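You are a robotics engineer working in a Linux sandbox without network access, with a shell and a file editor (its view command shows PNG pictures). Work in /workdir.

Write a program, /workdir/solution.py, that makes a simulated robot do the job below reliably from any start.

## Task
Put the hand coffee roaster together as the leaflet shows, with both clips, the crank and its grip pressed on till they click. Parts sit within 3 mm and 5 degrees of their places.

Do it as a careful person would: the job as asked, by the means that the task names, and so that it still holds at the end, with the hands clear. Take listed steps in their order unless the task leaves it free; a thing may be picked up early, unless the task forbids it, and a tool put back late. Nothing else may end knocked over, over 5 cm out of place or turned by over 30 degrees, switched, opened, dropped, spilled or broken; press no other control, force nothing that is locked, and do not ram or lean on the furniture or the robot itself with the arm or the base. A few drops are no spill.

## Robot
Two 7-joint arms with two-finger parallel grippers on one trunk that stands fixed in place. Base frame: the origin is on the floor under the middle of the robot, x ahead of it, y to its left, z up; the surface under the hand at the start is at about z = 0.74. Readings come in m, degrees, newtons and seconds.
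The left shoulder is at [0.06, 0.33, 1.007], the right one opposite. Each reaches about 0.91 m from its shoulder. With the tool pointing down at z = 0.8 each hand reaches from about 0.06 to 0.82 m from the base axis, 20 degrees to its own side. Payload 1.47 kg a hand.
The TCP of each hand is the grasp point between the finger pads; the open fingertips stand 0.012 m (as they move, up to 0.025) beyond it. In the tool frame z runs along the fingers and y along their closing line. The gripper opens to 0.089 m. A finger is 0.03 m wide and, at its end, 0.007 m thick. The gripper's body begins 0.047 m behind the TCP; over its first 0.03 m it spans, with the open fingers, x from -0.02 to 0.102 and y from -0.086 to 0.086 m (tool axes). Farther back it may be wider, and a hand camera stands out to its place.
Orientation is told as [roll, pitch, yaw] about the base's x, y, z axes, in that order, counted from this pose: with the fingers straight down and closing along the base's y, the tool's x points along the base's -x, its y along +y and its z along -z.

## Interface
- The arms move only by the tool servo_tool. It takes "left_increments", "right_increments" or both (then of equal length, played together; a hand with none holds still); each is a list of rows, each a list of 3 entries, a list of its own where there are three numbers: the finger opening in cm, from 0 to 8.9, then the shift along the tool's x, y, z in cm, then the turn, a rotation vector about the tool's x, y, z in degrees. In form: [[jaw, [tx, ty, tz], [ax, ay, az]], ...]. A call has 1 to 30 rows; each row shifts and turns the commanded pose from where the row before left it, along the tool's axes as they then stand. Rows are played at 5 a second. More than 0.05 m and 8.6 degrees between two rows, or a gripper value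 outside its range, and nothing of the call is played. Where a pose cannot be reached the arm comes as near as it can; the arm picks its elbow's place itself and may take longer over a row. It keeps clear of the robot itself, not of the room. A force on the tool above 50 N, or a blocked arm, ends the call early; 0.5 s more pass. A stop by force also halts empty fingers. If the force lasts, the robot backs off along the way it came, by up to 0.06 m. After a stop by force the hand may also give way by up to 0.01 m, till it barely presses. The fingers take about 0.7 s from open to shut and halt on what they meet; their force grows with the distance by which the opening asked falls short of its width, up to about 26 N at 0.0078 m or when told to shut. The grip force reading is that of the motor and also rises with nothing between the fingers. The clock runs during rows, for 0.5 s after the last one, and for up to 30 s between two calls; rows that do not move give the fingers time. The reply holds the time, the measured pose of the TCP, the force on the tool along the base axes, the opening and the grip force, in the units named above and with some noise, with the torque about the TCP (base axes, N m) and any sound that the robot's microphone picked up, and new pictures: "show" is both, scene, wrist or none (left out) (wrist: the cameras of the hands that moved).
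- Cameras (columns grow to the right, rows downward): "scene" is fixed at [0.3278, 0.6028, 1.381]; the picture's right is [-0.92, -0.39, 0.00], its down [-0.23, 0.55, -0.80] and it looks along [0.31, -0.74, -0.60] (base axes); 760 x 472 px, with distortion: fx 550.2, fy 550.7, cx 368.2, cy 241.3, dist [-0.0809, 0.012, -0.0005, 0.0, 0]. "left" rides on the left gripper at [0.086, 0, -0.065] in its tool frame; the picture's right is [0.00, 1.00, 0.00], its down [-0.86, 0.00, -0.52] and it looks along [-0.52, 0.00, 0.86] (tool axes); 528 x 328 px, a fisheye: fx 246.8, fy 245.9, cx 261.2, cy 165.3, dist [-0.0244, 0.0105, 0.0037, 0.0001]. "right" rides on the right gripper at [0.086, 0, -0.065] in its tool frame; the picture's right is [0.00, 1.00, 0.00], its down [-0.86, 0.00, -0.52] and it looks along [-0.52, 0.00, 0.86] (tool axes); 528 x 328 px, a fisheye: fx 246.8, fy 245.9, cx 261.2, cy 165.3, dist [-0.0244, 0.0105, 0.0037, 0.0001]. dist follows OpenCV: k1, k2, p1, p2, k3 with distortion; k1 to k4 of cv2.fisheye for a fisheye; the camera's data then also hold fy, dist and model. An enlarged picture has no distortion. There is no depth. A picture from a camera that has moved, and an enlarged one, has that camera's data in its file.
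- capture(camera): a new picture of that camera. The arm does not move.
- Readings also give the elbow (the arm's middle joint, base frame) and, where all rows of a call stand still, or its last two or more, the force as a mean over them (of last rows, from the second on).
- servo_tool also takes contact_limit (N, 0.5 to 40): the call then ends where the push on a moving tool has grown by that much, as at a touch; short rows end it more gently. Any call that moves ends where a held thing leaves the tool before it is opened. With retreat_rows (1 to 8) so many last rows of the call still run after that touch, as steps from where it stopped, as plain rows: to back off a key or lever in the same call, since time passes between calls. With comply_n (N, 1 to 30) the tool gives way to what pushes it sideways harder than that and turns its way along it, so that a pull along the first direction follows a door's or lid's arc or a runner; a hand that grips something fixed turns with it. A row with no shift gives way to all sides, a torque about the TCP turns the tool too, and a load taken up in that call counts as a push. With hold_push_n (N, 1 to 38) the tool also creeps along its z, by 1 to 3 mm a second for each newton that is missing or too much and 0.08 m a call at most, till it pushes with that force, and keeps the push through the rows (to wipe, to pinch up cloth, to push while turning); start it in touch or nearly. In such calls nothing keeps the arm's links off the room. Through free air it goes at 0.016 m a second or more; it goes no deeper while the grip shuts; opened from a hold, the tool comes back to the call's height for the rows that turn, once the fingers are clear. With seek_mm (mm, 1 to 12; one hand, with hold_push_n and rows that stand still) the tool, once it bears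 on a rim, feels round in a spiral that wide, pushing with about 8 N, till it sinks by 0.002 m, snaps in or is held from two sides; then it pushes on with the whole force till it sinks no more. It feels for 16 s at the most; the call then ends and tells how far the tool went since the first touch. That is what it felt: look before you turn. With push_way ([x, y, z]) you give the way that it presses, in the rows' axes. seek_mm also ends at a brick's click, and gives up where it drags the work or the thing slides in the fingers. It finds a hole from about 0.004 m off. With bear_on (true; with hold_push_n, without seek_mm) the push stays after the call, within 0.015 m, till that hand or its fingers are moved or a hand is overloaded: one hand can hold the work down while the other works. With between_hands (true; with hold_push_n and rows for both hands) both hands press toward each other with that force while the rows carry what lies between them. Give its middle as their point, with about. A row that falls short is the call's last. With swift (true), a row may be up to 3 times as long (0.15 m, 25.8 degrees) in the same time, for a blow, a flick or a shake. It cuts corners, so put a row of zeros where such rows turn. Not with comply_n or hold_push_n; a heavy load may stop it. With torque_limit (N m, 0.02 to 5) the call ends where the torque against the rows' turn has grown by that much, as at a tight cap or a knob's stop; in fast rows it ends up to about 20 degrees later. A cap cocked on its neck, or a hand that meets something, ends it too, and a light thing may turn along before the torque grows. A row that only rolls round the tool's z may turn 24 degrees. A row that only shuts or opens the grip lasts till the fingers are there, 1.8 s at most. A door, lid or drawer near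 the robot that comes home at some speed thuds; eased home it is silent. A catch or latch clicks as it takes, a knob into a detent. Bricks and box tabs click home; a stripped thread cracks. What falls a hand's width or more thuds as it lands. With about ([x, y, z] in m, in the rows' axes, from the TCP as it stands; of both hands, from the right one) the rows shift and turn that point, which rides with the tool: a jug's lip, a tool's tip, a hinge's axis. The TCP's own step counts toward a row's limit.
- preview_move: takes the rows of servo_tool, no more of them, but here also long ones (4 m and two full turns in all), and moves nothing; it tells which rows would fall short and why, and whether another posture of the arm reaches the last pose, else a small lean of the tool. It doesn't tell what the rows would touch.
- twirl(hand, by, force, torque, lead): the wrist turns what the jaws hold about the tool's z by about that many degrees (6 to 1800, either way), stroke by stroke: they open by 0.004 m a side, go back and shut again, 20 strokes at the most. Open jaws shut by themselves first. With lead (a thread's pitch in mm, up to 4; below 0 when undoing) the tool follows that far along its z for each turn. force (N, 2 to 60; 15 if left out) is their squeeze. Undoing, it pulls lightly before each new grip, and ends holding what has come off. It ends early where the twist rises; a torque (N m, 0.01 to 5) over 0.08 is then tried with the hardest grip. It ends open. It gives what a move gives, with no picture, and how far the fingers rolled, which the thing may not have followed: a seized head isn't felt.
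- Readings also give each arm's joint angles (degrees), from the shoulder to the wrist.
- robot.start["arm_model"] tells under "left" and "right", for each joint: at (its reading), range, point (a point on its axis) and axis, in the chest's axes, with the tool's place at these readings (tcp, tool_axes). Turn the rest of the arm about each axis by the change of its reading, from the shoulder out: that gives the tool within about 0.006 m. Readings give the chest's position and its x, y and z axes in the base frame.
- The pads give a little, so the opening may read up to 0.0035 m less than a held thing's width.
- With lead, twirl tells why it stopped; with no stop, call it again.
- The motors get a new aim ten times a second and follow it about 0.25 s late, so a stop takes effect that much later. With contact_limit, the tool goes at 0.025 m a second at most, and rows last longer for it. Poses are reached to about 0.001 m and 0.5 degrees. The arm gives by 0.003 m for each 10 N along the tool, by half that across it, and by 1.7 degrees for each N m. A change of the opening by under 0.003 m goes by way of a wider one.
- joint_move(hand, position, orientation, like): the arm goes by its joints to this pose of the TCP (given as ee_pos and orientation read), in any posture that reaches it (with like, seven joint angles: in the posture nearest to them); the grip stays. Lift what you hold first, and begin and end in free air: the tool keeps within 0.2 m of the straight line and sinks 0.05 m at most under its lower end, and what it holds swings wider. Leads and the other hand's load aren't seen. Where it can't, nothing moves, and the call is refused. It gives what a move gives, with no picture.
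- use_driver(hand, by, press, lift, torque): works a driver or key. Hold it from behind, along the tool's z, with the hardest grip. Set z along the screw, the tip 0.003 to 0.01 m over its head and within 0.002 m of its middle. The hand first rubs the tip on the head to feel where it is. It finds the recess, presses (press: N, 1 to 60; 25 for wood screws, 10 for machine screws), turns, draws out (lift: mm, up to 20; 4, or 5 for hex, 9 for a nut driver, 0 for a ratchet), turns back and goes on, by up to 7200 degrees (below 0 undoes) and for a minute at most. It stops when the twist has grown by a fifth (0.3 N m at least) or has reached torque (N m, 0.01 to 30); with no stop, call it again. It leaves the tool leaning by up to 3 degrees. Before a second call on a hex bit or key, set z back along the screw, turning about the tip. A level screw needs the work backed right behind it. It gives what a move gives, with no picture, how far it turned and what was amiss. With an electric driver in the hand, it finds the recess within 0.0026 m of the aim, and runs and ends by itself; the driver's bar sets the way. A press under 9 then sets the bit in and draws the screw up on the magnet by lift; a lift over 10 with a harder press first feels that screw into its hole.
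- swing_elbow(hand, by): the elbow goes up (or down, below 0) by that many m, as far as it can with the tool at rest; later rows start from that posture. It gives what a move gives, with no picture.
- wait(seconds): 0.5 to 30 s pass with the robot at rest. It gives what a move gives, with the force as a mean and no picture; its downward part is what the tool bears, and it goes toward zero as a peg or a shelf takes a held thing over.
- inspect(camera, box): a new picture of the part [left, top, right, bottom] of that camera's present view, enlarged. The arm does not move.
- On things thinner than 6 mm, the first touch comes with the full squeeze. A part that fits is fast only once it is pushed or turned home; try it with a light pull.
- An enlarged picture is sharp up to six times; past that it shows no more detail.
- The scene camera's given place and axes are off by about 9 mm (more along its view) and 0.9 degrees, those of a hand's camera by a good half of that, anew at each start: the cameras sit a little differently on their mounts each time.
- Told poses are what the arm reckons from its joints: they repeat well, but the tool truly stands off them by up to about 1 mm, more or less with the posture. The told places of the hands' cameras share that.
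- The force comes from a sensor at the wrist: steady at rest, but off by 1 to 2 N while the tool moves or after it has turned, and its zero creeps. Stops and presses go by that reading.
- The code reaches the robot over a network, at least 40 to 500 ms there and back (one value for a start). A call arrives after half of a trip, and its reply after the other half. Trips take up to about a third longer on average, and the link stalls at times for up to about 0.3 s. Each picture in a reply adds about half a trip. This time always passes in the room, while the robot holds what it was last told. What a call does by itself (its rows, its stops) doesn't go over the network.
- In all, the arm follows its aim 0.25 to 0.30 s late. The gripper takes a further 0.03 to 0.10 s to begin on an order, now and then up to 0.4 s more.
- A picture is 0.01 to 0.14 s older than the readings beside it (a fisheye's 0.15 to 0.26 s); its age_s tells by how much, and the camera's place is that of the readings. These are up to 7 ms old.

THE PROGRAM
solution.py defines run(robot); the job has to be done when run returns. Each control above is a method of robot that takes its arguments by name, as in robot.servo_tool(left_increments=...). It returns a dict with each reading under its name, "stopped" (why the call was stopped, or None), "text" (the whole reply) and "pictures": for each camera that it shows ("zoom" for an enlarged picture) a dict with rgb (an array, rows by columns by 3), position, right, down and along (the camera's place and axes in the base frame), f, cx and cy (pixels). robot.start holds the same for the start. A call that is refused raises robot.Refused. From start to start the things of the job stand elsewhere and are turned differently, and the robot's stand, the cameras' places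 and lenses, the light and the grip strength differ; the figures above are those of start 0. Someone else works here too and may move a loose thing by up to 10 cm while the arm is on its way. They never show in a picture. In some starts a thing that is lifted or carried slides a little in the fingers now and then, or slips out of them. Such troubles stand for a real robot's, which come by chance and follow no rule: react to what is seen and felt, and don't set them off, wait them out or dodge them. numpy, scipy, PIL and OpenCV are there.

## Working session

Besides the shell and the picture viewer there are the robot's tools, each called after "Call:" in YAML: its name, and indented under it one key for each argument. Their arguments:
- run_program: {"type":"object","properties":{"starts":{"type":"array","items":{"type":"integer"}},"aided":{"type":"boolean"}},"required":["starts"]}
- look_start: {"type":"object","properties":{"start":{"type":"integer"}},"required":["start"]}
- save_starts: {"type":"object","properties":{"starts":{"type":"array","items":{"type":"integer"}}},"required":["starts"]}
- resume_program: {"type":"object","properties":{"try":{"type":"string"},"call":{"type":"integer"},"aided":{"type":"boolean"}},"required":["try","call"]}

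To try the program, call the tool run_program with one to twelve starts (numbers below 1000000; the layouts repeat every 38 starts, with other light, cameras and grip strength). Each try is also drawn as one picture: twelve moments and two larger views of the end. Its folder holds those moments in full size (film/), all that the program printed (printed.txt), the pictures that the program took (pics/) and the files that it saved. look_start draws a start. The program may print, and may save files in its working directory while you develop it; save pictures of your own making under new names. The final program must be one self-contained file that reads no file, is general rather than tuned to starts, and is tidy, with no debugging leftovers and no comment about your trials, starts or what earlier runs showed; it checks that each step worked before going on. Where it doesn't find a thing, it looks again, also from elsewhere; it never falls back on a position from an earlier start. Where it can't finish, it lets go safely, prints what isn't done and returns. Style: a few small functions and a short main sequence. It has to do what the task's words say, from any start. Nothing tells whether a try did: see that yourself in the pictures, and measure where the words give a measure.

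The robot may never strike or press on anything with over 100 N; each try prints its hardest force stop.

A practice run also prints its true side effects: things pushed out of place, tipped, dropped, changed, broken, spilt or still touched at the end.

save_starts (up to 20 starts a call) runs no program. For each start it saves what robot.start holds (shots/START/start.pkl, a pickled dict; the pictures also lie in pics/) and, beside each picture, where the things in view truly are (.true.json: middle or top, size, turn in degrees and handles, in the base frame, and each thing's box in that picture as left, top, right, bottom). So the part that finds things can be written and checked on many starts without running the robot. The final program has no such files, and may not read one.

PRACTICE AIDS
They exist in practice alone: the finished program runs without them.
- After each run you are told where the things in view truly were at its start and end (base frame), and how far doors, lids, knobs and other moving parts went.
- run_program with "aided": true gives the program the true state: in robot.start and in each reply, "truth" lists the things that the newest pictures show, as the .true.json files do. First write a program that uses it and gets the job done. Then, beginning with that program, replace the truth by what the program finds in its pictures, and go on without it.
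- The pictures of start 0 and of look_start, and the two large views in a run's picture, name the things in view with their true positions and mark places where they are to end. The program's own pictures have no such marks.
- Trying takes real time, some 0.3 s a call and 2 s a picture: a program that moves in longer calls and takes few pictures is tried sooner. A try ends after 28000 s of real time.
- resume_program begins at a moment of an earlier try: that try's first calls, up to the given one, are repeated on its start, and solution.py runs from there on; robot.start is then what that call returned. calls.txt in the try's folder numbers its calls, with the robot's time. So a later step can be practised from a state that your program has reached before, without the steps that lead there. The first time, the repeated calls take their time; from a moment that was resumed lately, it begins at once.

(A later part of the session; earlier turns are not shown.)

```bash
cd /workdir && cat src/h_steps.py
```

```text
# ---------------------------------------------------------------- handling

def close_on(hand, pose, width, near=shift(z=22)):
    """Comes to the pose by way of this shift and shuts the fingers on what is this wide; their tips may touch the table."""
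    hand.move(near @ pose, pace=25, rests=0)
    if hand.move(pose, pace=5, contact_limit=5):
        hand.move(pose)
    elif apply(hand.pose, gripper(hand.gap, hand.gap))[:, 2].min() > TABLE + 1.5:
        raise Trouble('the fingers met something on their way')
    hand.width = width
    hand.set_opening(0)
    if not max(width - 4, 1) < hand.gap < width + 2.5:
        raise Trouble(f'the fingers hold {hand.gap:.0f} mm instead of {width:.0f} mm')


def take_hold(bench, hand, pose, width):
    """Takes hold of a part of the roaster from above."""
    park(bench, hand)
    hand.opening = width + SLACK
    travel(bench, hand, UP @ pose)
    close_on(hand, pose, width)


def note_hold(hand, thing, grasp):
    missed = offset(inv(hand.pose) @ thing.pose @ inv(grasp))
    hand.held, hand.taken = thing, shift(missed[0], 0, missed[2]) @ grasp
    hand.grasp = hand.taken


def withdrawal(pose, distance):
    """The shift that draws a hand at this pose back along its fingers."""
    return shift(*-distance * pose[:3, 2])


def let_go(hand, back=UP):
    hand.held = None
    hand.set_opening(max(hand.width, hand.gap) + EASE)
    hand.move(back @ hand.pose, pace=20, rests=2)


def pick_up(bench, thing, chosen):
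    hand = chosen.hand
    park(bench, bench.other(hand))
    if hand.twisted:
        park(bench, hand)
    thing.pose, hand.opening = chosen.pick @ chosen.grasp, min(chosen.width + SLACK, WIDE)
    travel(bench, hand, UP @ chosen.pick)
    confirm(bench, hand.look(thing.middle, thing.shape.radius + 15), thing)
    close_on(hand, thing.pose @ inv(chosen.grasp), chosen.width)
    note_hold(hand, thing, chosen.grasp)
    thing.holder, thing.origin = None, hand.pose @ hand.taken
    hand.move(UP @ hand.pose, pace=14, rests=0)
    check_hold(hand)
    return hand


def set_down(bench, hand, spot):
    """Lowers the held thing onto this pose till it touches, or as far as there is room for the hand, and lets go."""
    thing, place = hand.held, spot @ inv(hand.grasp)
    points = apply(place, gripper(hand.width, hand.width))
    place[2, 3] += max((value_under(points, bench.heights(bench.family(thing))) - points[:, 2]).max(), 0)
    park(bench, bench.other(hand))
    travel(bench, hand, UP @ place)
    hand.move(shift(z=20) @ place, pace=15, rests=2, contact_limit=6)
    hand.move(shift(z=-4) @ place, pace=2.5, contact_limit=4)
    check_hold(hand)
    thing.pose = spot
    let_go(hand)


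def seen_grasp(hand, views, others):
    """The held thing's pose in the hand as the views show it; it may have slid and turned between the fingers."""
    thing, tool = hand.held, views[0].drift @ hand.pose
    motion, support = register(views, [Thing(thing.shape, tool @ hand.taken)], set(others) - {thing}, (7, 0, 7, 0, 10, 0),
                               (1, 1, 1, 0.4, 1, 0.4), pivot=hand.pose @ shift(z=fingertip(hand.gap) - 6))
    if support < 0.27:
        raise Trouble(f'the {thing.shape.name} is not in the fingers as it was')
    slide = inv(tool) @ motion @ tool
    hand.grasp = nudge(offset(slide) * (1, 0, 1, 0, 1, 0)) @ hand.taken
    return slide @ hand.taken


def hand_over(bench, thing, giving, taking):
    """One hand picks the thing up and holds it out, and the other takes it."""
    giver, taker = pick_up(bench, thing, giving), taking.hand
    travel(bench, giver, giving.target @ inv(giver.grasp))
    pose, taker.opening = thing.pose @ inv(taking.grasp), min(taking.width + SLACK, WIDE)
    travel(bench, taker, withdrawal(pose, 60) @ pose)
    views = [hand.look(thing.middle, 85) for hand in (giver, taker)]
    check_hold(giver)
    thing.pose = giver.pose @ seen_grasp(giver, views, views[0].limbs)
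    pose = thing.pose @ inv(taking.grasp)
    try:
        close_on(taker, pose, taking.width, withdrawal(pose, 35))
    except Trouble:
        let_go(taker, withdrawal(pose, 70))
        raise
    note_hold(taker, thing, taking.grasp)
    let_go(giver, withdrawal(giver.pose, 70))


def shove(bench, thing, hand, pose, stroke):
    """Pushes the thing along the table with shut fingers."""
    park(bench, bench.other(hand))
    hand.opening = 0
    travel(bench, hand, UP @ pose)
    if not hand.move(pose, pace=5, contact_limit=4):
        hand.move(shift(z=2) @ hand.pose)
    start = hand.pose
    hand.move(stroke @ start, pace=5, contact_limit=8)
    hand.move(UP @ start, pace=20)
    thing.pose, thing.holder, thing.origin = shift(*0.6 * stroke[:3, 3]) @ thing.pose, None, thing.pose


def free_hands(bench, keep=False):
    """Opens the fingers; what they carry is first put back where it came from, unless it is to be kept."""
    for hand in sorted(bench.hands, key=lambda hand: hand.held is not None):
        with suppress(Trouble):
            check_hold(hand)
            if hand.held and not keep:
                set_down(bench, hand, hand.held.origin)
        if hand.opening == 0 and not hand.held:
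            let_go(hand)


def set_up_base(bench, attempt):
    """Calibrates both cameras, and sets the base down with its crank end towards the right hand."""
    base = bench.base
    if attempt:
        free_hands(bench)
        locate(bench, base)
    near, far = sorted(bench.hands, key=lambda hand: -hand.sign * base.middle[1])
    views = calibrate_on_base(bench, near)
    base.pose = max((base.pose, base.pose @ turn(z=180)), key=lambda pose: has_label(views, pose))
    spots = np.array([base.pose, *[shift(x, y, TABLE) @ turn(z=yaw) for x, y, yaw in
                                   product(range(420, 561, 10), range(-100, 101, 10), (-90, -100, -110))]])
    astray = norm((spots[:, :2, 3] - (470, 0)) / 90, axis=1) + angle(spots[:, :3, 0], np.array([-0.17, -0.98, 0])) / 25
    costs = astray ** 2 + 100 / (open_spots(bench, base, spots) + 1)
    if costs[0] > costs.min() + 3:
        chosen = plan(bench.hands, base, obstacles(bench, base), [spots[costs.argmin()]], doubt=attempt)
        if chosen is None:
            raise Trouble('no way to turn the base')
        set_down(bench, pick_up(bench, base, chosen), chosen.target)
    calibrate_on_base(bench, far)


# ---------------------------------------------------------------- the leaflet's steps

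@dataclass
class Step:
    """A part, its seat on the base, the kind of part that takes it, how deep it goes in and what play it has there.

    A part with a drop is let go that far above its seat; one that clicks has to be pressed home.
    """
    part: Part
    seat: np.ndarray
    taker: Part
    entry: float
    play: float
    drop: float = 0
    clicks: bool = False

    @property
    def sideways(self):
        return self.seat[2, 2] < 0.5

    @property
    def leeway(self):
        """How far short of its seat the part may stop and yet be in."""
        return self.entry - 3 if self.clicks else 2.5


LEAFLET = [Step(PAN, shift(z=10), BASE, 18, 1.4),
           Step(CUP, shift(z=14), PAN, 6, 1.8),
           Step(WICK, shift(z=17), CUP, 8, 2.5, drop=17),
           Step(RING, shift(z=36), CUP, 6, 1.7),
           Step(LID, shift(z=44), RING, 6, 1.2),
           *[Step(STAND, shift(x, 0, 10) @ ACROSS, BASE, 18, 0.5) for x in (-62, 62)],
           *[Step(SHIELD, shift(0, y, 10), BASE, 18, 0.5) for y in (35.4, -35.4)],
           *[Step(BEARING, shift(x, 0, 98) @ ACROSS, STAND, 24, 0.4) for x in (-62, 62)],
           Step(DRUM, shift(z=106.6), BEARING, 19, 0.9),
           *[Step(CLIP, shift(x, 0, 113.1) @ ACROSS, STAND, 8.5, 0.5, clicks=True) for x in (-62, 62)],
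           Step(CRANK, shift(78.7, 0, 106.6) @ OUTWARD, DRUM, 13.3, 0.4, clicks=True),
           Step(GRIP, shift(85, 0, 68.6) @ OUTWARD, CRANK, 20, 0.4, clicks=True)]


def takers(bench, step):
    """The parts of the roaster that take this step's part."""
    seat = (bench.base.pose @ step.seat)[None, :3, 3]
    return [thing for thing in bench.family(bench.base)
            if thing.shape is step.taker and thing.shape.distance(apply(inv(thing.pose), seat)) < 60]


def seat_of(bench, step):
    """The seat's pose, given where its takers stand; play that the fit can spare goes to making up for them."""
    astray = np.mean([thing.astray for thing in takers(bench, step)], axis=0)
    return bench.base.pose @ shift(*unit(astray) * max(norm(astray) - max(step.play - 1, 0), 0)) @ step.seat


def backing(bench, step, distance):
    """The motion out of the seat by this distance."""
    return shift(*distance * (bench.base.pose @ step.seat)[:3, 2])


def take(bench, step, thing, attempt):
    """Gets the thing into a hand so that it can go into its seat; it may first have to be passed on, laid otherwise or pushed clear."""
    hands, target = bench.hands[1:] if step.sideways else bench.hands, seat_of(bench, step) @ shift(z=step.drop)
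    hover, maps = backing(bench, step, step.entry + 25), None

    def onward(source):
        return plan(hands, Thing(thing.shape, source), maps, [target], hover, attempt)

    for _ in range(5):
        maps, upright = obstacles(bench, thing), thing.upright
        if chosen := onward(thing.pose):
            return pick_up(bench, thing, chosen)
        if not upright and (plans := plan_swap(bench, hands, thing, maps, target, hover, attempt)):
            return hand_over(bench, thing, *plans)
        if chosen := plan_relay(bench, thing, maps, onward, attempt):
            set_down(bench, pick_up(bench, thing, chosen), chosen.target)
        else:
            shove(bench, thing, *plan_shove(bench, thing, maps))
        if not (chosen and upright):
            locate(bench, thing)
    raise Trouble(f'no way to take the {step.part.name} to its seat')


def looseness(things, point, eyes, others):
    """How loosely views from these eyes would fix where this point of the things is."""
    rows = []
    for eye in eyes:
        points, tangents = outlines(things, eye, others)
        normals = unit(np.cross(tangents, points - eye))
        rows += list(np.c_[normals, np.cross(points - point, normals) / 60])
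    rows = np.reshape(rows, (-1, 6))
    return np.sqrt(np.trace(inv(rows.T @ rows * things[0].shape.spacing + np.eye(6))[:3, :3]))


def watch(bench, hand, step, attempt):
    """Sends the idle hand to where its camera adds most to that of the busy one."""
    idle, point, own = bench.other(hand), hand.held.middle, (hand.pose @ MOUNT)[:3, 3]
    others = [*bench.things, *limbs(hand.pose, hand.gap)]
    ends = ([hand.held], hand.held.pose[:3, 3]), (takers(bench, step), seat_of(bench, step)[:3, 3])

    def cost(post):
        eye = (post[0] @ MOUNT)[:3, 3]
        doubt = sum(looseness(things, tip, (own, eye), others) for things, tip in ends)
        return doubt + 0.2 / norm(np.cross(unit(eye - point), unit(own - point))) + post[1] / 100 + norm(eye - point) / 1500

    eyes = [point + apply(turn(z=yaw * idle.sign) @ turn(y=-pitch), (distance, 0, 0))
            for yaw, pitch, distance in product(range(30, 151, 15), (24, 38, 55), (330, 420))]
    posts = sorted((post for post in vantages(bench, idle, eyes, point) if is_clear(idle, post[0], hand)), key=cost)
    if not posts:
        raise Trouble('the other hand finds no place to watch from')
    idle.opening = WIDE
    travel(bench, idle, posts[2 * attempt % len(posts)][0])


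def tie(bench, views, others, *groups):
    """Corrects the roaster's pose by the first of these groups of its parts, and ties the views to each in turn."""
    motion, support = register(views, groups[0], others, (4, 4, 0, 0, 0, 1.5), (1, 1, 0, 0, 0, 0.3))
    if support < 0.3:
        raise Trouble('the roaster is not where it was')
    bench.carry(bench.base, motion @ bench.base.pose)
    for view, things in product(views, groups):
        view.anchor(register([view], things, others, (1.5, 1.5, 0, 0, 0, 0), (0.7, 0.7, 0.3, 0, 0, 0))[0])


def look_at_seat(bench, hand, step, point):
    """Views of the point by both hands, tied to the parts that take this step's part; and what may hide things."""
    views = [hand.look(point, 85), bench.other(hand).look(point, 105)]
    others = [*bench.things, *views[0].limbs]
    tie(bench, views, others, bench.family(bench.base), takers(bench, step))
    return views, others


def align(bench, hand, step):
    """The pose of the hand at which the held part would be in its seat, as both cameras see the two."""
    hand.grasp, thing = hand.taken, hand.held
    check_hold(hand)
    views, others = look_at_seat(bench, hand, step, (thing.middle + seat_of(bench, step)[:3, 3]) / 2)
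    return inv(views[0].drift) @ seat_of(bench, step) @ shift(z=step.drop) @ inv(seen_grasp(hand, views, others))


def insert(bench, hand, step):
    """Brings the held part into its seat; where it catches, backs out, looks again and tries a little aside.

    Gives how far the part stays short of its seat.
    """
    goal, mouth = align(bench, hand, step), backing(bench, step, step.entry + 4)
    axes = seat_of(bench, step)[:3, :3]
    hand.move(mouth @ goal, pace=5, rests=2, contact_limit=6)
    for tries in range(8):
        aside = apply(turn(z=137.5 * tries), (0.8 * step.play * np.sqrt(tries), 0, 0))
        goal = shift(*axes @ aside) @ align(bench, hand, step)
        hand.move(mouth @ goal)
        hand.move(mouth @ goal, backing(bench, step, 0 if step.drop else -2.5) @ goal, pace=2.5, contact_limit=3.5)
        check_hold(hand)
        short = (hand.pose - goal)[:3, 3] @ axes[:, 2]
        if short < step.leeway or hand.clicked:
            return short
        hand.move(mouth @ goal, pace=5, rests=2)
    raise Trouble(f'the {step.part.name} stops {short:.0f} mm short of its seat')


def press(bench, hand, step, reach):
    """Pushes on in short steps till the part clicks, then eases off; against a push from the side the drum is held."""
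    if step.sideways:
        take_hold(bench, bench.other(hand), bench.one(DRUM).pose @ shift(-20, 0, fingertip(56) - 12) @ DOWN, 56)
    start, rest, out, sent = hand.pose, hand.force, seat_of(bench, step)[:3, 2], 0
    while not hand.clicked and sent < reach and (hand.force - rest) @ out < 32:
        hand.move(backing(bench, step, -1.2) @ hand.pose)
        sent += 1.2
    hand.move(backing(bench, step, sent + (hand.pose - start)[:3, 3] @ out) @ hand.pose)
    if step.sideways:
        let_go(bench.other(hand))


def note_if_seated(bench, step, thing):
    """Counts the thing as a part of the roaster if it has clicked or its pose is that of its seat."""
    seat = seat_of(bench, step)
    x, y, z = (0, 0, 0) if bench.clicked else (thing.middle - apply(seat, thing.shape.middle)) @ seat[:3, :3]
    if bench.clicked or np.hypot(x, y) < 3.5 and abs(z) < step.leeway and angle(thing.pose[:3, 2], seat[:3, 2]) < 6:
        thing.holder, thing.pose = bench.base, shift(*seat[:2, :2] @ (x, y)) @ seat
        thing.astray = (inv(bench.base.pose) @ thing.pose - step.seat)[:3, 3]


def check_seated(bench, hand, step, thing):
    if not bench.clicked:
        views, others = look_at_seat(bench, hand, step, thing.middle)
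        seated = Thing(step.part, seat_of(bench, step))
        motion, support = register(views, [seated], set(others) - {thing}, (2, 2, 3, 0, 0, 0), (1, 1, 1, 0.5, 0.5, 0.5))
        if support < 0.28:
            raise Trouble(f'the {step.part.name} is not seen in its seat')
        thing.pose = motion @ seated.pose
    note_if_seated(bench, step, thing)
    if thing.holder is None:
        raise Trouble(f'the {step.part.name} does not sit well')


def mount(bench, hand, step, attempt):
    """Puts the held part into its seat."""
    thing, place = hand.held, seat_of(bench, step) @ shift(z=step.drop) @ inv(hand.grasp)
    park(bench, bench.other(hand))
    travel(bench, hand, backing(bench, step, step.entry + (55 if step.sideways else 25)) @ place)
    hand.move(backing(bench, step, step.entry + 25) @ place, rests=2)
    check_hold(hand)
    watch(bench, hand, step, attempt)
    short = insert(bench, hand, step)
    try:
        if step.clicks and not hand.clicked:
            press(bench, hand, step, short + 12)
    finally:
        let_go(hand, backing(bench, step, 55))
    check_seated(bench, hand, step, thing)


def tap(bench, step, thing):
    """Presses a part that is in its seat home with shut fingers."""
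    top = thing.pose @ shift(z=thing.shape.high[2] - thing.shape.distance(np.array([(6, 0, thing.shape.high[2])]))[0])
    poses = [top @ turn(z=yaw) @ turn(y=180 + tilt) @ shift(13 * np.sign(tilt), 0, -fingertip(0))
             for yaw, tilt in product((0, 180), (0, -30, 30) if step.sideways else (0,))]
    hand, pose = min(product(bench.hands[1:] if step.sideways else bench.hands, poses),
                     key=lambda option: option[0].strain(option[1]) + 100 * option[1][2, 2])
    park(bench, bench.other(hand))
    hand.opening = 0
    travel(bench, hand, backing(bench, step, 55) @ pose)
    hand.move(backing(bench, step, 14) @ pose, pace=15)
    hand.move(backing(bench, step, -4) @ pose, pace=2, contact_limit=3)
    press(bench, hand, step, 16)
    hand.move(backing(bench, step, 55) @ pose, pace=20)
    if not hand.clicked:
        raise Trouble(f'the {step.part.name} does not click')


def recentre(bench, part, ways, limit):
    """Sets a part back in the middle, along these ways of the base, where later steps have pushed it aside.

    It is lifted a little for that, so that what bears it does not just lean along and spring back.
    """
    thing, seat = bench.one(part), next(step.seat for step in LEAFLET if step.part is part)
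    for tries in range(5):
        views = look_around(bench, bench.base.middle + (0, 0, 50), 135)
        tie(bench, views, bench.things, [bench.base])
        thing.pose = middle = bench.base.pose @ seat
        motion, _ = register(views, [thing], bench.things, np.r_[6 * ways, 0, 0, 0], np.r_[0.5 + 1.5 * ways, 0, 0, 0], middle)
        thing.astray = (inv(middle) @ motion @ middle)[:3, 3] * ways
        thing.pose = middle @ shift(*thing.astray)
        if norm(thing.astray) < limit:
            return
        if tries == 4 or not (chosen := plan(bench.hands, thing, obstacles(bench, thing), [middle], doubt=tries)):
            return print(f'The {part.name} stays {norm(thing.astray):.0f} mm off the middle.')
        hand, back, lift = chosen.hand, middle @ inv(thing.pose), shift(z=2)
        park(bench, bench.other(hand))
        take_hold(bench, hand, chosen.pick, chosen.width)
        for pose in np.array([lift, lift @ back, back]) @ hand.pose:
            hand.move(pose, pace=1, rests=2, contact_limit=8)
        let_go(hand)


def review(bench, step, thing, afresh):
    """After a trouble: finds out where the roaster and the thing are now."""
    free_hands(bench, keep=bench.mounting and not afresh)
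    locate(bench, bench.base)
    if thing.holder is bench.base:
        thing.holder = None if afresh and not (step.sideways or bench.clicked) else bench.base
    elif thing.holder and not afresh:
        locate(bench, thing.holder)
    elif not any(hand.held for hand in bench.hands):
        thing.holder, seat = None, seat_of(bench, step)
        if not bench.clicked:
            locate(bench, thing, [seat] if norm((thing.middle - seat[:3, 3])[:2]) < 60 else [])
        note_if_seated(bench, step, thing)


def fit_part(bench, step, thing, attempt):
    if attempt:
        review(bench, step, thing, afresh=attempt % 2 == 0)
    if thing.holder is not bench.base:
        if not any(hand.held for hand in bench.hands):
            bench.mounting = False
            take(bench, step, thing, attempt)
            bench.mounting = True
        if not bench.mounting:
            raise Trouble(f'the {step.part.name} cannot be put back')
        mount(bench, next(hand for hand in bench.hands if hand.held), step, attempt)
    if step.clicks and not bench.clicked:
        tap(bench, step, thing)
    if step.sideways:
        recentre(bench, DRUM, np.array([1, 0, 0]), 1.2)
    if step.part is BEARING and step.seat[0, 3] > 0:
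        recentre(bench, LID, np.array([1, 1, 0]), 2)


def persist(action, *arguments):
    """Tries the action till it works; it is told how often it has failed."""
    for attempt in range(10):
        try:
            return action(*arguments, attempt)
        except Trouble as trouble:
            if attempt == 9 or isinstance(trouble, Lost):
                raise


def do_step(bench, step):
    thing = min((thing for thing in bench.things if thing.shape is step.part and thing.holder is not bench.base),
                key=lambda thing: thing.middle[0])
    for hand in bench.hands:
        hand.clicked = False
    persist(fit_part, bench, step, thing)


def run(robot):
    bench, undone = Bench(robot), list(LEAFLET)
    try:
        for hand in bench.hands:
            hand.unfold(hand.spun(shift(310, 420 * hand.sign, 1000) @ DOWN, -120 * hand.sign))
            calibrate_on_fingers(hand)
        take_stock(bench)
        persist(set_up_base, bench)
        while undone:
            do_step(bench, undone[0])
            undone.pop(0)
    except Trouble as trouble:
        print(f'Stopped, as {trouble}. Not fitted:', ', '.join(step.part.name for step in undone))
    with suppress(Trouble):
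        free_hands(bench)
        for hand in bench.hands:
            park(bench, hand)
```

```bash
cd /workdir && cat src/a_geom.py src/c_view.py
```

```text
"""Assembles the hand coffee roaster of the leaflet, guided by the two hand cameras.

Lengths are in millimetres and angles in degrees; poses are 4 x 4 matrices in the base frame.
"""
from contextlib import suppress
from dataclasses import dataclass
from functools import lru_cache
from itertools import product
from operator import itemgetter

import cv2
import numpy as np
from numpy.linalg import inv, norm
from scipy.ndimage import maximum_filter, maximum_filter1d
from scipy.optimize import least_squares
from scipy.spatial import ConvexHull, KDTree
from scipy.spatial.distance import cdist
from scipy.spatial.transform import Rotation

TABLE = 740.0


class Trouble(Exception):
    """A step that did not work out."""


class Lost(Trouble):
    """A thing that is nowhere on the table."""


# ---------------------------------------------------------------- poses

def frame(origin=(0, 0, 0), axes=np.eye(3)):
    pose = np.eye(4)
    pose[:3, :3], pose[:3, 3] = axes, origin
    return pose


def shift(x=0.0, y=0.0, z=0.0):
    return frame((x, y, z))


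def turn(x=0.0, y=0.0, z=0.0):
    """The pose that turns by this rotation vector."""
    return frame(axes=cv2.Rodrigues(np.radians([x, y, z], dtype=float))[0])


def nudge(six):
    return shift(*six[:3]) @ turn(*six[3:])


def nudges(sixes):
    poses = np.tile(np.eye(4), (len(sixes), 1, 1))
    poses[:, :3, :3], poses[:, :3, 3] = Rotation.from_rotvec(sixes[:, 3:], degrees=True).as_matrix(), sixes[:, :3]
    return poses


def batches(items, size):
    return [items[k:k + size] for k in range(0, len(items), size)]


def offset(pose):
    """The six numbers that nudge() would need for this pose."""
    return np.r_[pose[:3, 3], Rotation.from_matrix(pose[:3, :3]).as_rotvec(degrees=True)]


def apply(pose, points):
    """The points as moved by a pose, or by each of a stack of poses."""
    origin = pose[:3, 3] if pose.ndim == 2 else pose[..., None, :3, 3]
    return np.asarray(points) @ pose[..., :3, :3].swapaxes(-1, -2) + origin


def heading(pose):
    return np.degrees(np.arctan2(pose[1, 0], pose[0, 0]))


def unit(vectors):
    return vectors / (norm(vectors, axis=-1, keepdims=True) + 1e-9)


def dot(a, b):
    return (a * b).sum(-1)


def angle(a, b):
    return np.degrees(np.arccos(np.clip(dot(a, b), -1, 1)))


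def steps_between(a, b, pace):
    """Poses that lead straight from a to b, at most this far and 8 degrees apart."""
    six = offset(inv(a) @ b)
    count = int(max(norm(six[:3]) / pace, norm(six[3:]) / 8.3)) + 1
    return [a @ nudge(six * k / count) for k in range(1, count + 1)]


DOWN, first = turn(y=180), itemgetter(0)


# ---------------------------------------------------------------- solid models

def hull_planes(hull):
    return hull.equations[np.unique(hull.equations.round(4), axis=0, return_index=True)[1]]


def hull_edges(hull):
    """Rows of: start, end, and the normals of the two faces that meet there."""
    normals = hull.equations[:, :3]
    return np.array([[*hull.points[np.delete(hull.simplices[a], k)], normals[a], normals[b]]
                     for a, around in enumerate(hull.neighbors) for k, b in enumerate(around)
                     if a < b and normals[a] @ normals[b] < 0.9999])


def span_inside(planes, starts, ways, margin):
    """Where the rays enter and leave a convex body that is grown by the margin."""
    room = margin - planes[:, 3] - starts @ planes[:, :3].T
    slope = ways @ planes[:, :3].T + 1e-12
    reach = room / slope
    return np.where(slope < 0, reach, 0).max(1), np.where(slope > 0, reach, np.inf).min(1)


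class Solid:
    """The convex hull of some corners, less that of a hollow."""

    def __init__(self, corners, hollow=None):
        self.corners, self.hollow_corners = np.array(corners, float), hollow
        hulls = [ConvexHull(c) for c in (corners, hollow) if c is not None]
        self.planes, *self.hollows = [hull_planes(h) for h in hulls]
        self.edges = np.concatenate([hull_edges(h) for h in hulls])

    def moved(self, pose):
        hollow = self.hollow_corners
        return Solid(apply(pose, self.corners), None if hollow is None else apply(pose, hollow))

    def hides(self, points, ways):
        enter, leave = span_inside(self.planes, points, ways, -0.15)
        hit = enter < np.minimum(leave, 1)
        for planes in self.hollows:
            opens, shuts = span_inside(planes, points, ways, 0.15)
            hit &= (opens > enter) | (shuts < leave)
        return hit

    def distance(self, points):
        outer, *inner = [(points @ p[:, :3].T + p[:, 3]).max(1) for p in (self.planes, *self.hollows)]
        return np.max([outer, *[-d for d in inner]], axis=0)

    def first_hit(self, starts, way):
        """How far each ray goes before it meets the solid."""
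        enter, leave = span_inside(self.planes, starts, way, 0)
        for planes in self.hollows:
            opens, shuts = span_inside(planes, starts, way, 0.01)
            enter = np.where((opens <= enter) & (enter < shuts), shuts, enter)
        return np.where(enter < leave, enter, np.inf)


def box(xs, ys, zs):
    """A pair gives the two sides; a single number gives a width about zero."""
    return Solid(list(product(*[(-s / 2, s / 2) if np.isscalar(s) else s for s in (xs, ys, zs)])))


def circles(*profile):
    angles = np.linspace(0, 2 * np.pi, 40, endpoint=False)
    return [(d / 2 * np.cos(a), d / 2 * np.sin(a), z) for d, z in profile for a in angles]


def disc(diameter, low, high, bore=None, floor=None):
    hollow = circles((bore, floor or low), (bore, high)) if bore else None
    return Solid(circles((diameter, low), (diameter, high)), hollow)


def lathed(*profile):
    """A convex round body, from (diameter, height) pairs."""
    return Solid(circles(*profile))


def plate(outline, thickness):
    return Solid([(x, y, z) for x, z in outline for y in (-thickness / 2, thickness / 2)])


def mirrored(*solids, x=False, y=False):
    signs = product((1, -1) if x else (1,), (1, -1) if y else (1,))
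    return [s.moved(np.diag([a, b, 1.0, 1.0])) for a, b in signs for s in solids]


class Shape:
    """A union of solids, with points spread along its edges."""

    def __init__(self, *solids):
        self.solids = solids
        self.corners = np.concatenate([s.corners for s in solids])
        self.low, self.high = self.corners.min(0), self.corners.max(0)
        self.middle, self.radius = (self.low + self.high) / 2, norm(self.high - self.low) / 2
        self.props = self.corners[np.unique((self.corners @ np.array(list(product((-1, -0.4, 0.4, 1), repeat=3))).T).argmax(0))]
        self.spacing, edges = np.sqrt(self.radius) / 5, np.concatenate([s.edges for s in solids])
        lengths = norm(edges[:, 1] - edges[:, 0], axis=1)
        ends = np.cumsum(lengths)
        marks = np.arange(0.2, ends[-1], self.spacing)
        k = np.searchsorted(ends, marks)
        self.tangents = (edges[k, 1] - edges[k, 0]) / lengths[k, None]
        self.points = edges[k, 1] - self.tangents * (ends[k] - marks)[:, None]
        self.normals = edges[k, 2:]
        self.sharp = (edges[k, 2] * edges[k, 3]).sum(1) < 0.85

    def hides(self, points, eye):
        return np.any([s.hides(points, eye - points) for s in self.solids], axis=0)

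    def distance(self, points):
        return np.min([s.distance(points) for s in self.solids], axis=0)

    def outline(self, eye):
        """Points and tangents of the edges that an eye at this place sees."""
        facing = np.einsum('nij,nj->ni', self.normals, eye - self.points) > 0
        k = np.flatnonzero(self.sharp | (facing[:, 0] != facing[:, 1]))
        k = k[~self.hides(self.points[k], eye)]
        return self.points[k], self.tangents[k]

    @lru_cache(4096)
    def sketch(self, *way):
        """A few points and tangents of the outline as it is seen from this way."""
        outline = np.array(self.outline(self.middle + 400 * unit(np.array(way))))
        return outline[:, np.linspace(0, outline.shape[1] - 1, 64).astype(int)]


@dataclass(eq=False)
class Thing:
    """A shape at a pose. origin: where it was last picked up. astray: how far it sits from its place on the base."""
    shape: Shape
    pose: np.ndarray
    holder: 'Thing' = None
    origin: np.ndarray = None
    astray: tuple = (0, 0, 0)

    @property
    def middle(self):
        return apply(self.pose, self.shape.middle)

    @property
    def corners(self):
        return apply(self.pose, self.shape.corners)

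    @property
    def upright(self):
        return self.pose[2, 2] > 0.985

    def moved(self, motion):
        return Thing(self.shape, motion @ self.pose, self.holder)

    def hides(self, points, eye):
        near = norm(np.cross(unit(points - eye), self.middle - eye), axis=1) < self.shape.radius
        if near.any():
            near[near] = self.shape.hides(apply(inv(self.pose), points[near]), apply(inv(self.pose), eye))
        return near


def outlines(things, eye, others=()):
    """Points and tangents of the things' edges that the eye sees past the others."""
    found = []
    for thing in things:
        points, tangents = thing.shape.outline(apply(inv(thing.pose), eye))
        points, tangents = apply(thing.pose, points), tangents @ thing.pose[:3, :3].T
        seen = np.ones(len(points), bool)
        for other in {*things, *others} - {thing}:
            seen[seen] = ~other.hides(points[seen], eye)
        found.append(np.hstack([points, tangents])[seen])
    return np.hsplit(np.concatenate(found), 2)


# ---------------------------------------------------------------- pictures

def sample(image, pixels):
    grid = pixels.astype(np.float32).reshape(-1, 2)
    rows = np.pad(grid, ((0, -len(grid) % 512), (0, 0))).reshape(-1, 512, 2)
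    values = cv2.remap(image, rows, None, cv2.INTER_LINEAR)
    return values.reshape(-1, image.shape[2])[:len(grid)].reshape(*pixels.shape[:-1], -1)


def told_camera(picture):
    axes = np.array([picture['right'], picture['down'], picture['along']]).T
    return frame(1000 * np.array(picture['position']), Rotation.from_matrix(axes).as_matrix())


class View:
    """An enlarged picture of a hand's camera, with that camera's pose."""

    def __init__(self, picture, gap, correction):
        self.picture, self.f, self.centre = picture, picture['f'], np.array([picture['cx'], picture['cy']])
        self.size, self.limbs = picture['rgb'].shape[:2], limbs(told_camera(picture) @ inv(MOUNT), gap)
        self.correct(correction)

    @property
    def tone(self):
        return cv2.LUT(self.picture['rgb'], np.log(np.arange(256, dtype=np.float32) + 25))

    @property
    def warmth(self):
        return cv2.transform(self.tone, np.array([(1.0, 0, -1)]))

    def correct(self, correction):
        self.camera, self.drift = told_camera(self.picture) @ correction, np.eye(4)
        self.eye = self.camera[:3, 3]

    def anchor(self, motion):
        """Moves the camera so that things which it showed as moved by this motion are in their places."""
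        self.camera, self.drift = inv(motion) @ self.camera, inv(motion) @ self.drift
        self.eye = self.camera[:3, 3]

    def pixels(self, points):
        seen = (points - self.eye) @ self.camera[:3, :3]
        return self.f * seen[..., :2] / seen[..., 2:] + self.centre

    def shows(self, pixels, border=4):
        return ((pixels > border) & (pixels < np.array(self.size[::-1]) - 1 - border)).all(-1)

    def scale(self, point):
        """Pixels to a millimetre at this point."""
        return self.f / ((point - self.eye) @ self.camera[:3, 2])

    def trace(self, points, tangents):
        """Pixels of edge points and the edges' normals in the picture."""
        pixels = self.pixels(points)
        along = self.pixels(points + 0.1 * tangents) - pixels
        return pixels, unit(along[..., ::-1] * (1, -1))

    def edges(self, things, others=()):
        """Points and tangents of the things' edges, as far as the picture shows them."""
        points, tangents = outlines(things, self.eye, [*others, *self.limbs])
        shown = self.shows(self.pixels(points))
        return points[shown], tangents[shown]

    def mask(self, things):
        """An image that is one where these things are."""
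        mask = np.zeros(self.size, np.uint8)
        for corners in (apply(thing.pose, solid.corners) for thing in things for solid in thing.shape.solids):
            if ((corners - self.eye) @ self.camera[:3, 2]).min() > 5:
                cv2.fillConvexPoly(mask, cv2.convexHull(self.pixels(corners).round().astype(np.int32)), 1)
        return mask

    @lru_cache(10)
    def slopes(self, blur):
        return slope_products(self.tone, blur)

    def contrast(self, pixels, normals, blur):
        return across(sample(self.slopes(blur), pixels), normals[..., 0], normals[..., 1])


def slope_products(tone, blur):
    smooth = cv2.GaussianBlur(tone, (0, 0), blur)
    slopes = [cv2.Sobel(smooth, -1, *order) * blur / 8 for order in ((1, 0), (0, 1))]
    return np.dstack([cv2.transform(slopes[a] * slopes[b], np.full((1, 3), 1 / 3)) for a, b in ((0, 0), (0, 1), (1, 1))])


def across(products, nx, ny):
    """How strongly the colour changes along this normal, less how strongly it does square to it."""
    xx, xy, yy = np.moveaxis(products, -1, 0)
    power = np.maximum(xx * (nx * nx) + xy * (2 * nx * ny) + yy * (ny * ny), 0)
    return np.maximum(np.sqrt(power) - np.sqrt(np.maximum(xx + yy - power, 0)), 0)


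def saturate(contrast):
    return contrast ** 2 / (contrast ** 2 + 0.02 ** 2)


def nearest_edges(view, pixels, normals, reach):
    """For each point: the step along its normal to the likeliest edge, and that edge's weight."""
    steps = np.linspace(-2.5, 2.5, 2 * int(5 * reach) + 1) * reach
    profile = view.contrast(pixels[:, None] + normals[:, None] * steps[:, None], normals[:, None], 1.0)
    before, here, after = profile[:, :-2], profile[:, 1:-1], profile[:, 2:]
    merit = saturate(here) * (here >= before) * (here > after) * np.exp(-0.5 * (steps[1:-1] / reach) ** 2)
    k = np.arange(len(pixels)), merit.argmax(1)
    fine = 0.5 * (after[k] - before[k]) / np.maximum(2 * here[k] - before[k] - after[k], 1e-6)
    return steps[k[1] + 1] + fine.clip(-0.5, 0.5) * (steps[1] - steps[0]), merit[k]


def fit_edges(shots, motion, freedom, reaches=(4, 3, 2, 2, 1.5, 1.2)):
    """The numbers x for which motion(x, view) lays the outlines onto the edges in the views.

    shots holds (view, points, tangents); freedom tells how far each number is likely to stray
    from zero. Also gives the support: the share of the outlines that the pictures bear out.
    """
    freedom = np.array(freedom, float)
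    x, steps = np.zeros(len(freedom)), np.diag(freedom) * 1e-3
    for reach in reaches:
        matrix, pull, merits = np.eye(len(x)), -x / np.maximum(freedom, 1e-9), []
        for view, points, tangents in shots:
            pose = motion(x, view)
            pixels, normals = view.trace(apply(pose, points), tangents @ pose[:3, :3].T)
            miss, merit = nearest_edges(view, pixels, normals, reach)
            slopes = 1e3 * np.array([dot(view.pixels(apply(motion(x + s, view), points)) - pixels, normals)
                                     for s in steps])
            weighted = slopes * merit / (3 * reach) ** 2
            matrix, pull = matrix + weighted @ slopes.T, pull + weighted @ miss
            merits.append(merit)
        x += np.linalg.solve(matrix, pull) * freedom
    return x, np.concatenate(merits).mean()


def best_trial(shots, pivot, spread, steps):
    """Tries motions about the pivot on a grid, and gives the one that puts most outline on edges."""
    radius = max(norm(points - points.mean(0), axis=1).max() for _, points, _ in shots)
    steps = [*steps] + [np.degrees(steps[0] / radius)] * 3
    grid = np.array(list(product(*[np.linspace(-s, s, 2 * int(np.ceil(s / d)) + 1) for s, d in zip(spread, steps)])))
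    trials, score = pivot @ nudges(grid) @ inv(pivot), 0
    for view, points, tangents in shots:
        k = np.linspace(0, len(points) - 1, min(len(points), 200)).astype(int)
        blur = max(1.0, round(0.5 * steps[0] * view.scale(points.mean(0))))
        traces = (view.trace(apply(some, points[k]), tangents[k] @ some[:, :3, :3].swapaxes(1, 2)) for some in batches(trials, 200))
        score = score + np.concatenate([saturate(view.contrast(*trace, blur) / 2).mean(1) for trace in traces])
    return trials[np.argmax(score * (1 + 0.08 / (1 + ((3 * grid / np.maximum(spread, 1e-9)) ** 2).sum(1))))]


def register(views, things, others, spread, freedom, pivot=None):
    """The motion that takes these things to where the views show them, and its support.

    spread bounds the search and freedom the fit after it, as nudges of the pivot.
    """
    pivot = shift(*things[0].middle) if pivot is None else pivot
    facing = [view for view in views if view.shows(view.pixels(things[0].corners)).any()]
    shots = [shot for shot in ((view, *view.edges(things, others)) for view in facing) if len(shot[1]) > 30]
    if not shots:
        return np.eye(4), 0.0
    rough = best_trial(shots, pivot, spread, [max(spread[:3]) / 8 + 0.2] * 3)
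    x, support = fit_edges(shots, lambda x, _: rough @ pivot @ nudge(x) @ inv(pivot), freedom)
    return rough @ pivot @ nudge(x) @ inv(pivot), support


def distance_to(mask):
    return cv2.distanceTransform(1 - mask, cv2.DIST_L2, 3)


def likeness(view, thing, others):
    """How well the view bears out the thing, by its outline, by the lack of other edges and by its colour; and a weight."""
    pixels, normals = view.trace(*view.edges([thing], others))
    if len(pixels) < 30:
        return 0.0, 0
    body, drawn, scale = view.mask([thing]), np.zeros(view.warmth.shape, np.uint8), view.scale(thing.middle)
    outside, inside = distance_to(body) / scale, distance_to(1 - body) / scale
    drawn[tuple(pixels.round().astype(int).T[::-1])] = 1
    clear, stray = view.mask([*others, *view.limbs]) == 0, distance_to(drawn) > max(2.5, scale)
    power = np.minimum(view.slopes(1.0)[..., ::2].sum(-1), 0.004) * (outside < 5) * (inside < 3)
    explained = power[~stray].sum() / power[~stray | clear].sum()
    own, around = [view.warmth[clear & zone] for zone in (inside > 1, (outside > 2) & (outside < 8))]
    (low, high), colour = thing.shape.colour, 1.0
    if min(len(own), len(around)) > 30 and thing.holder is None:
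        colour = np.interp(np.median(own) - np.median(around), (low - 0.6 * abs(low), low, high, high + 0.1), (0, 1, 1, 0))
    return nearest_edges(view, pixels, normals, 1.2)[1].mean() * np.sqrt(explained) * colour, len(pixels)
```

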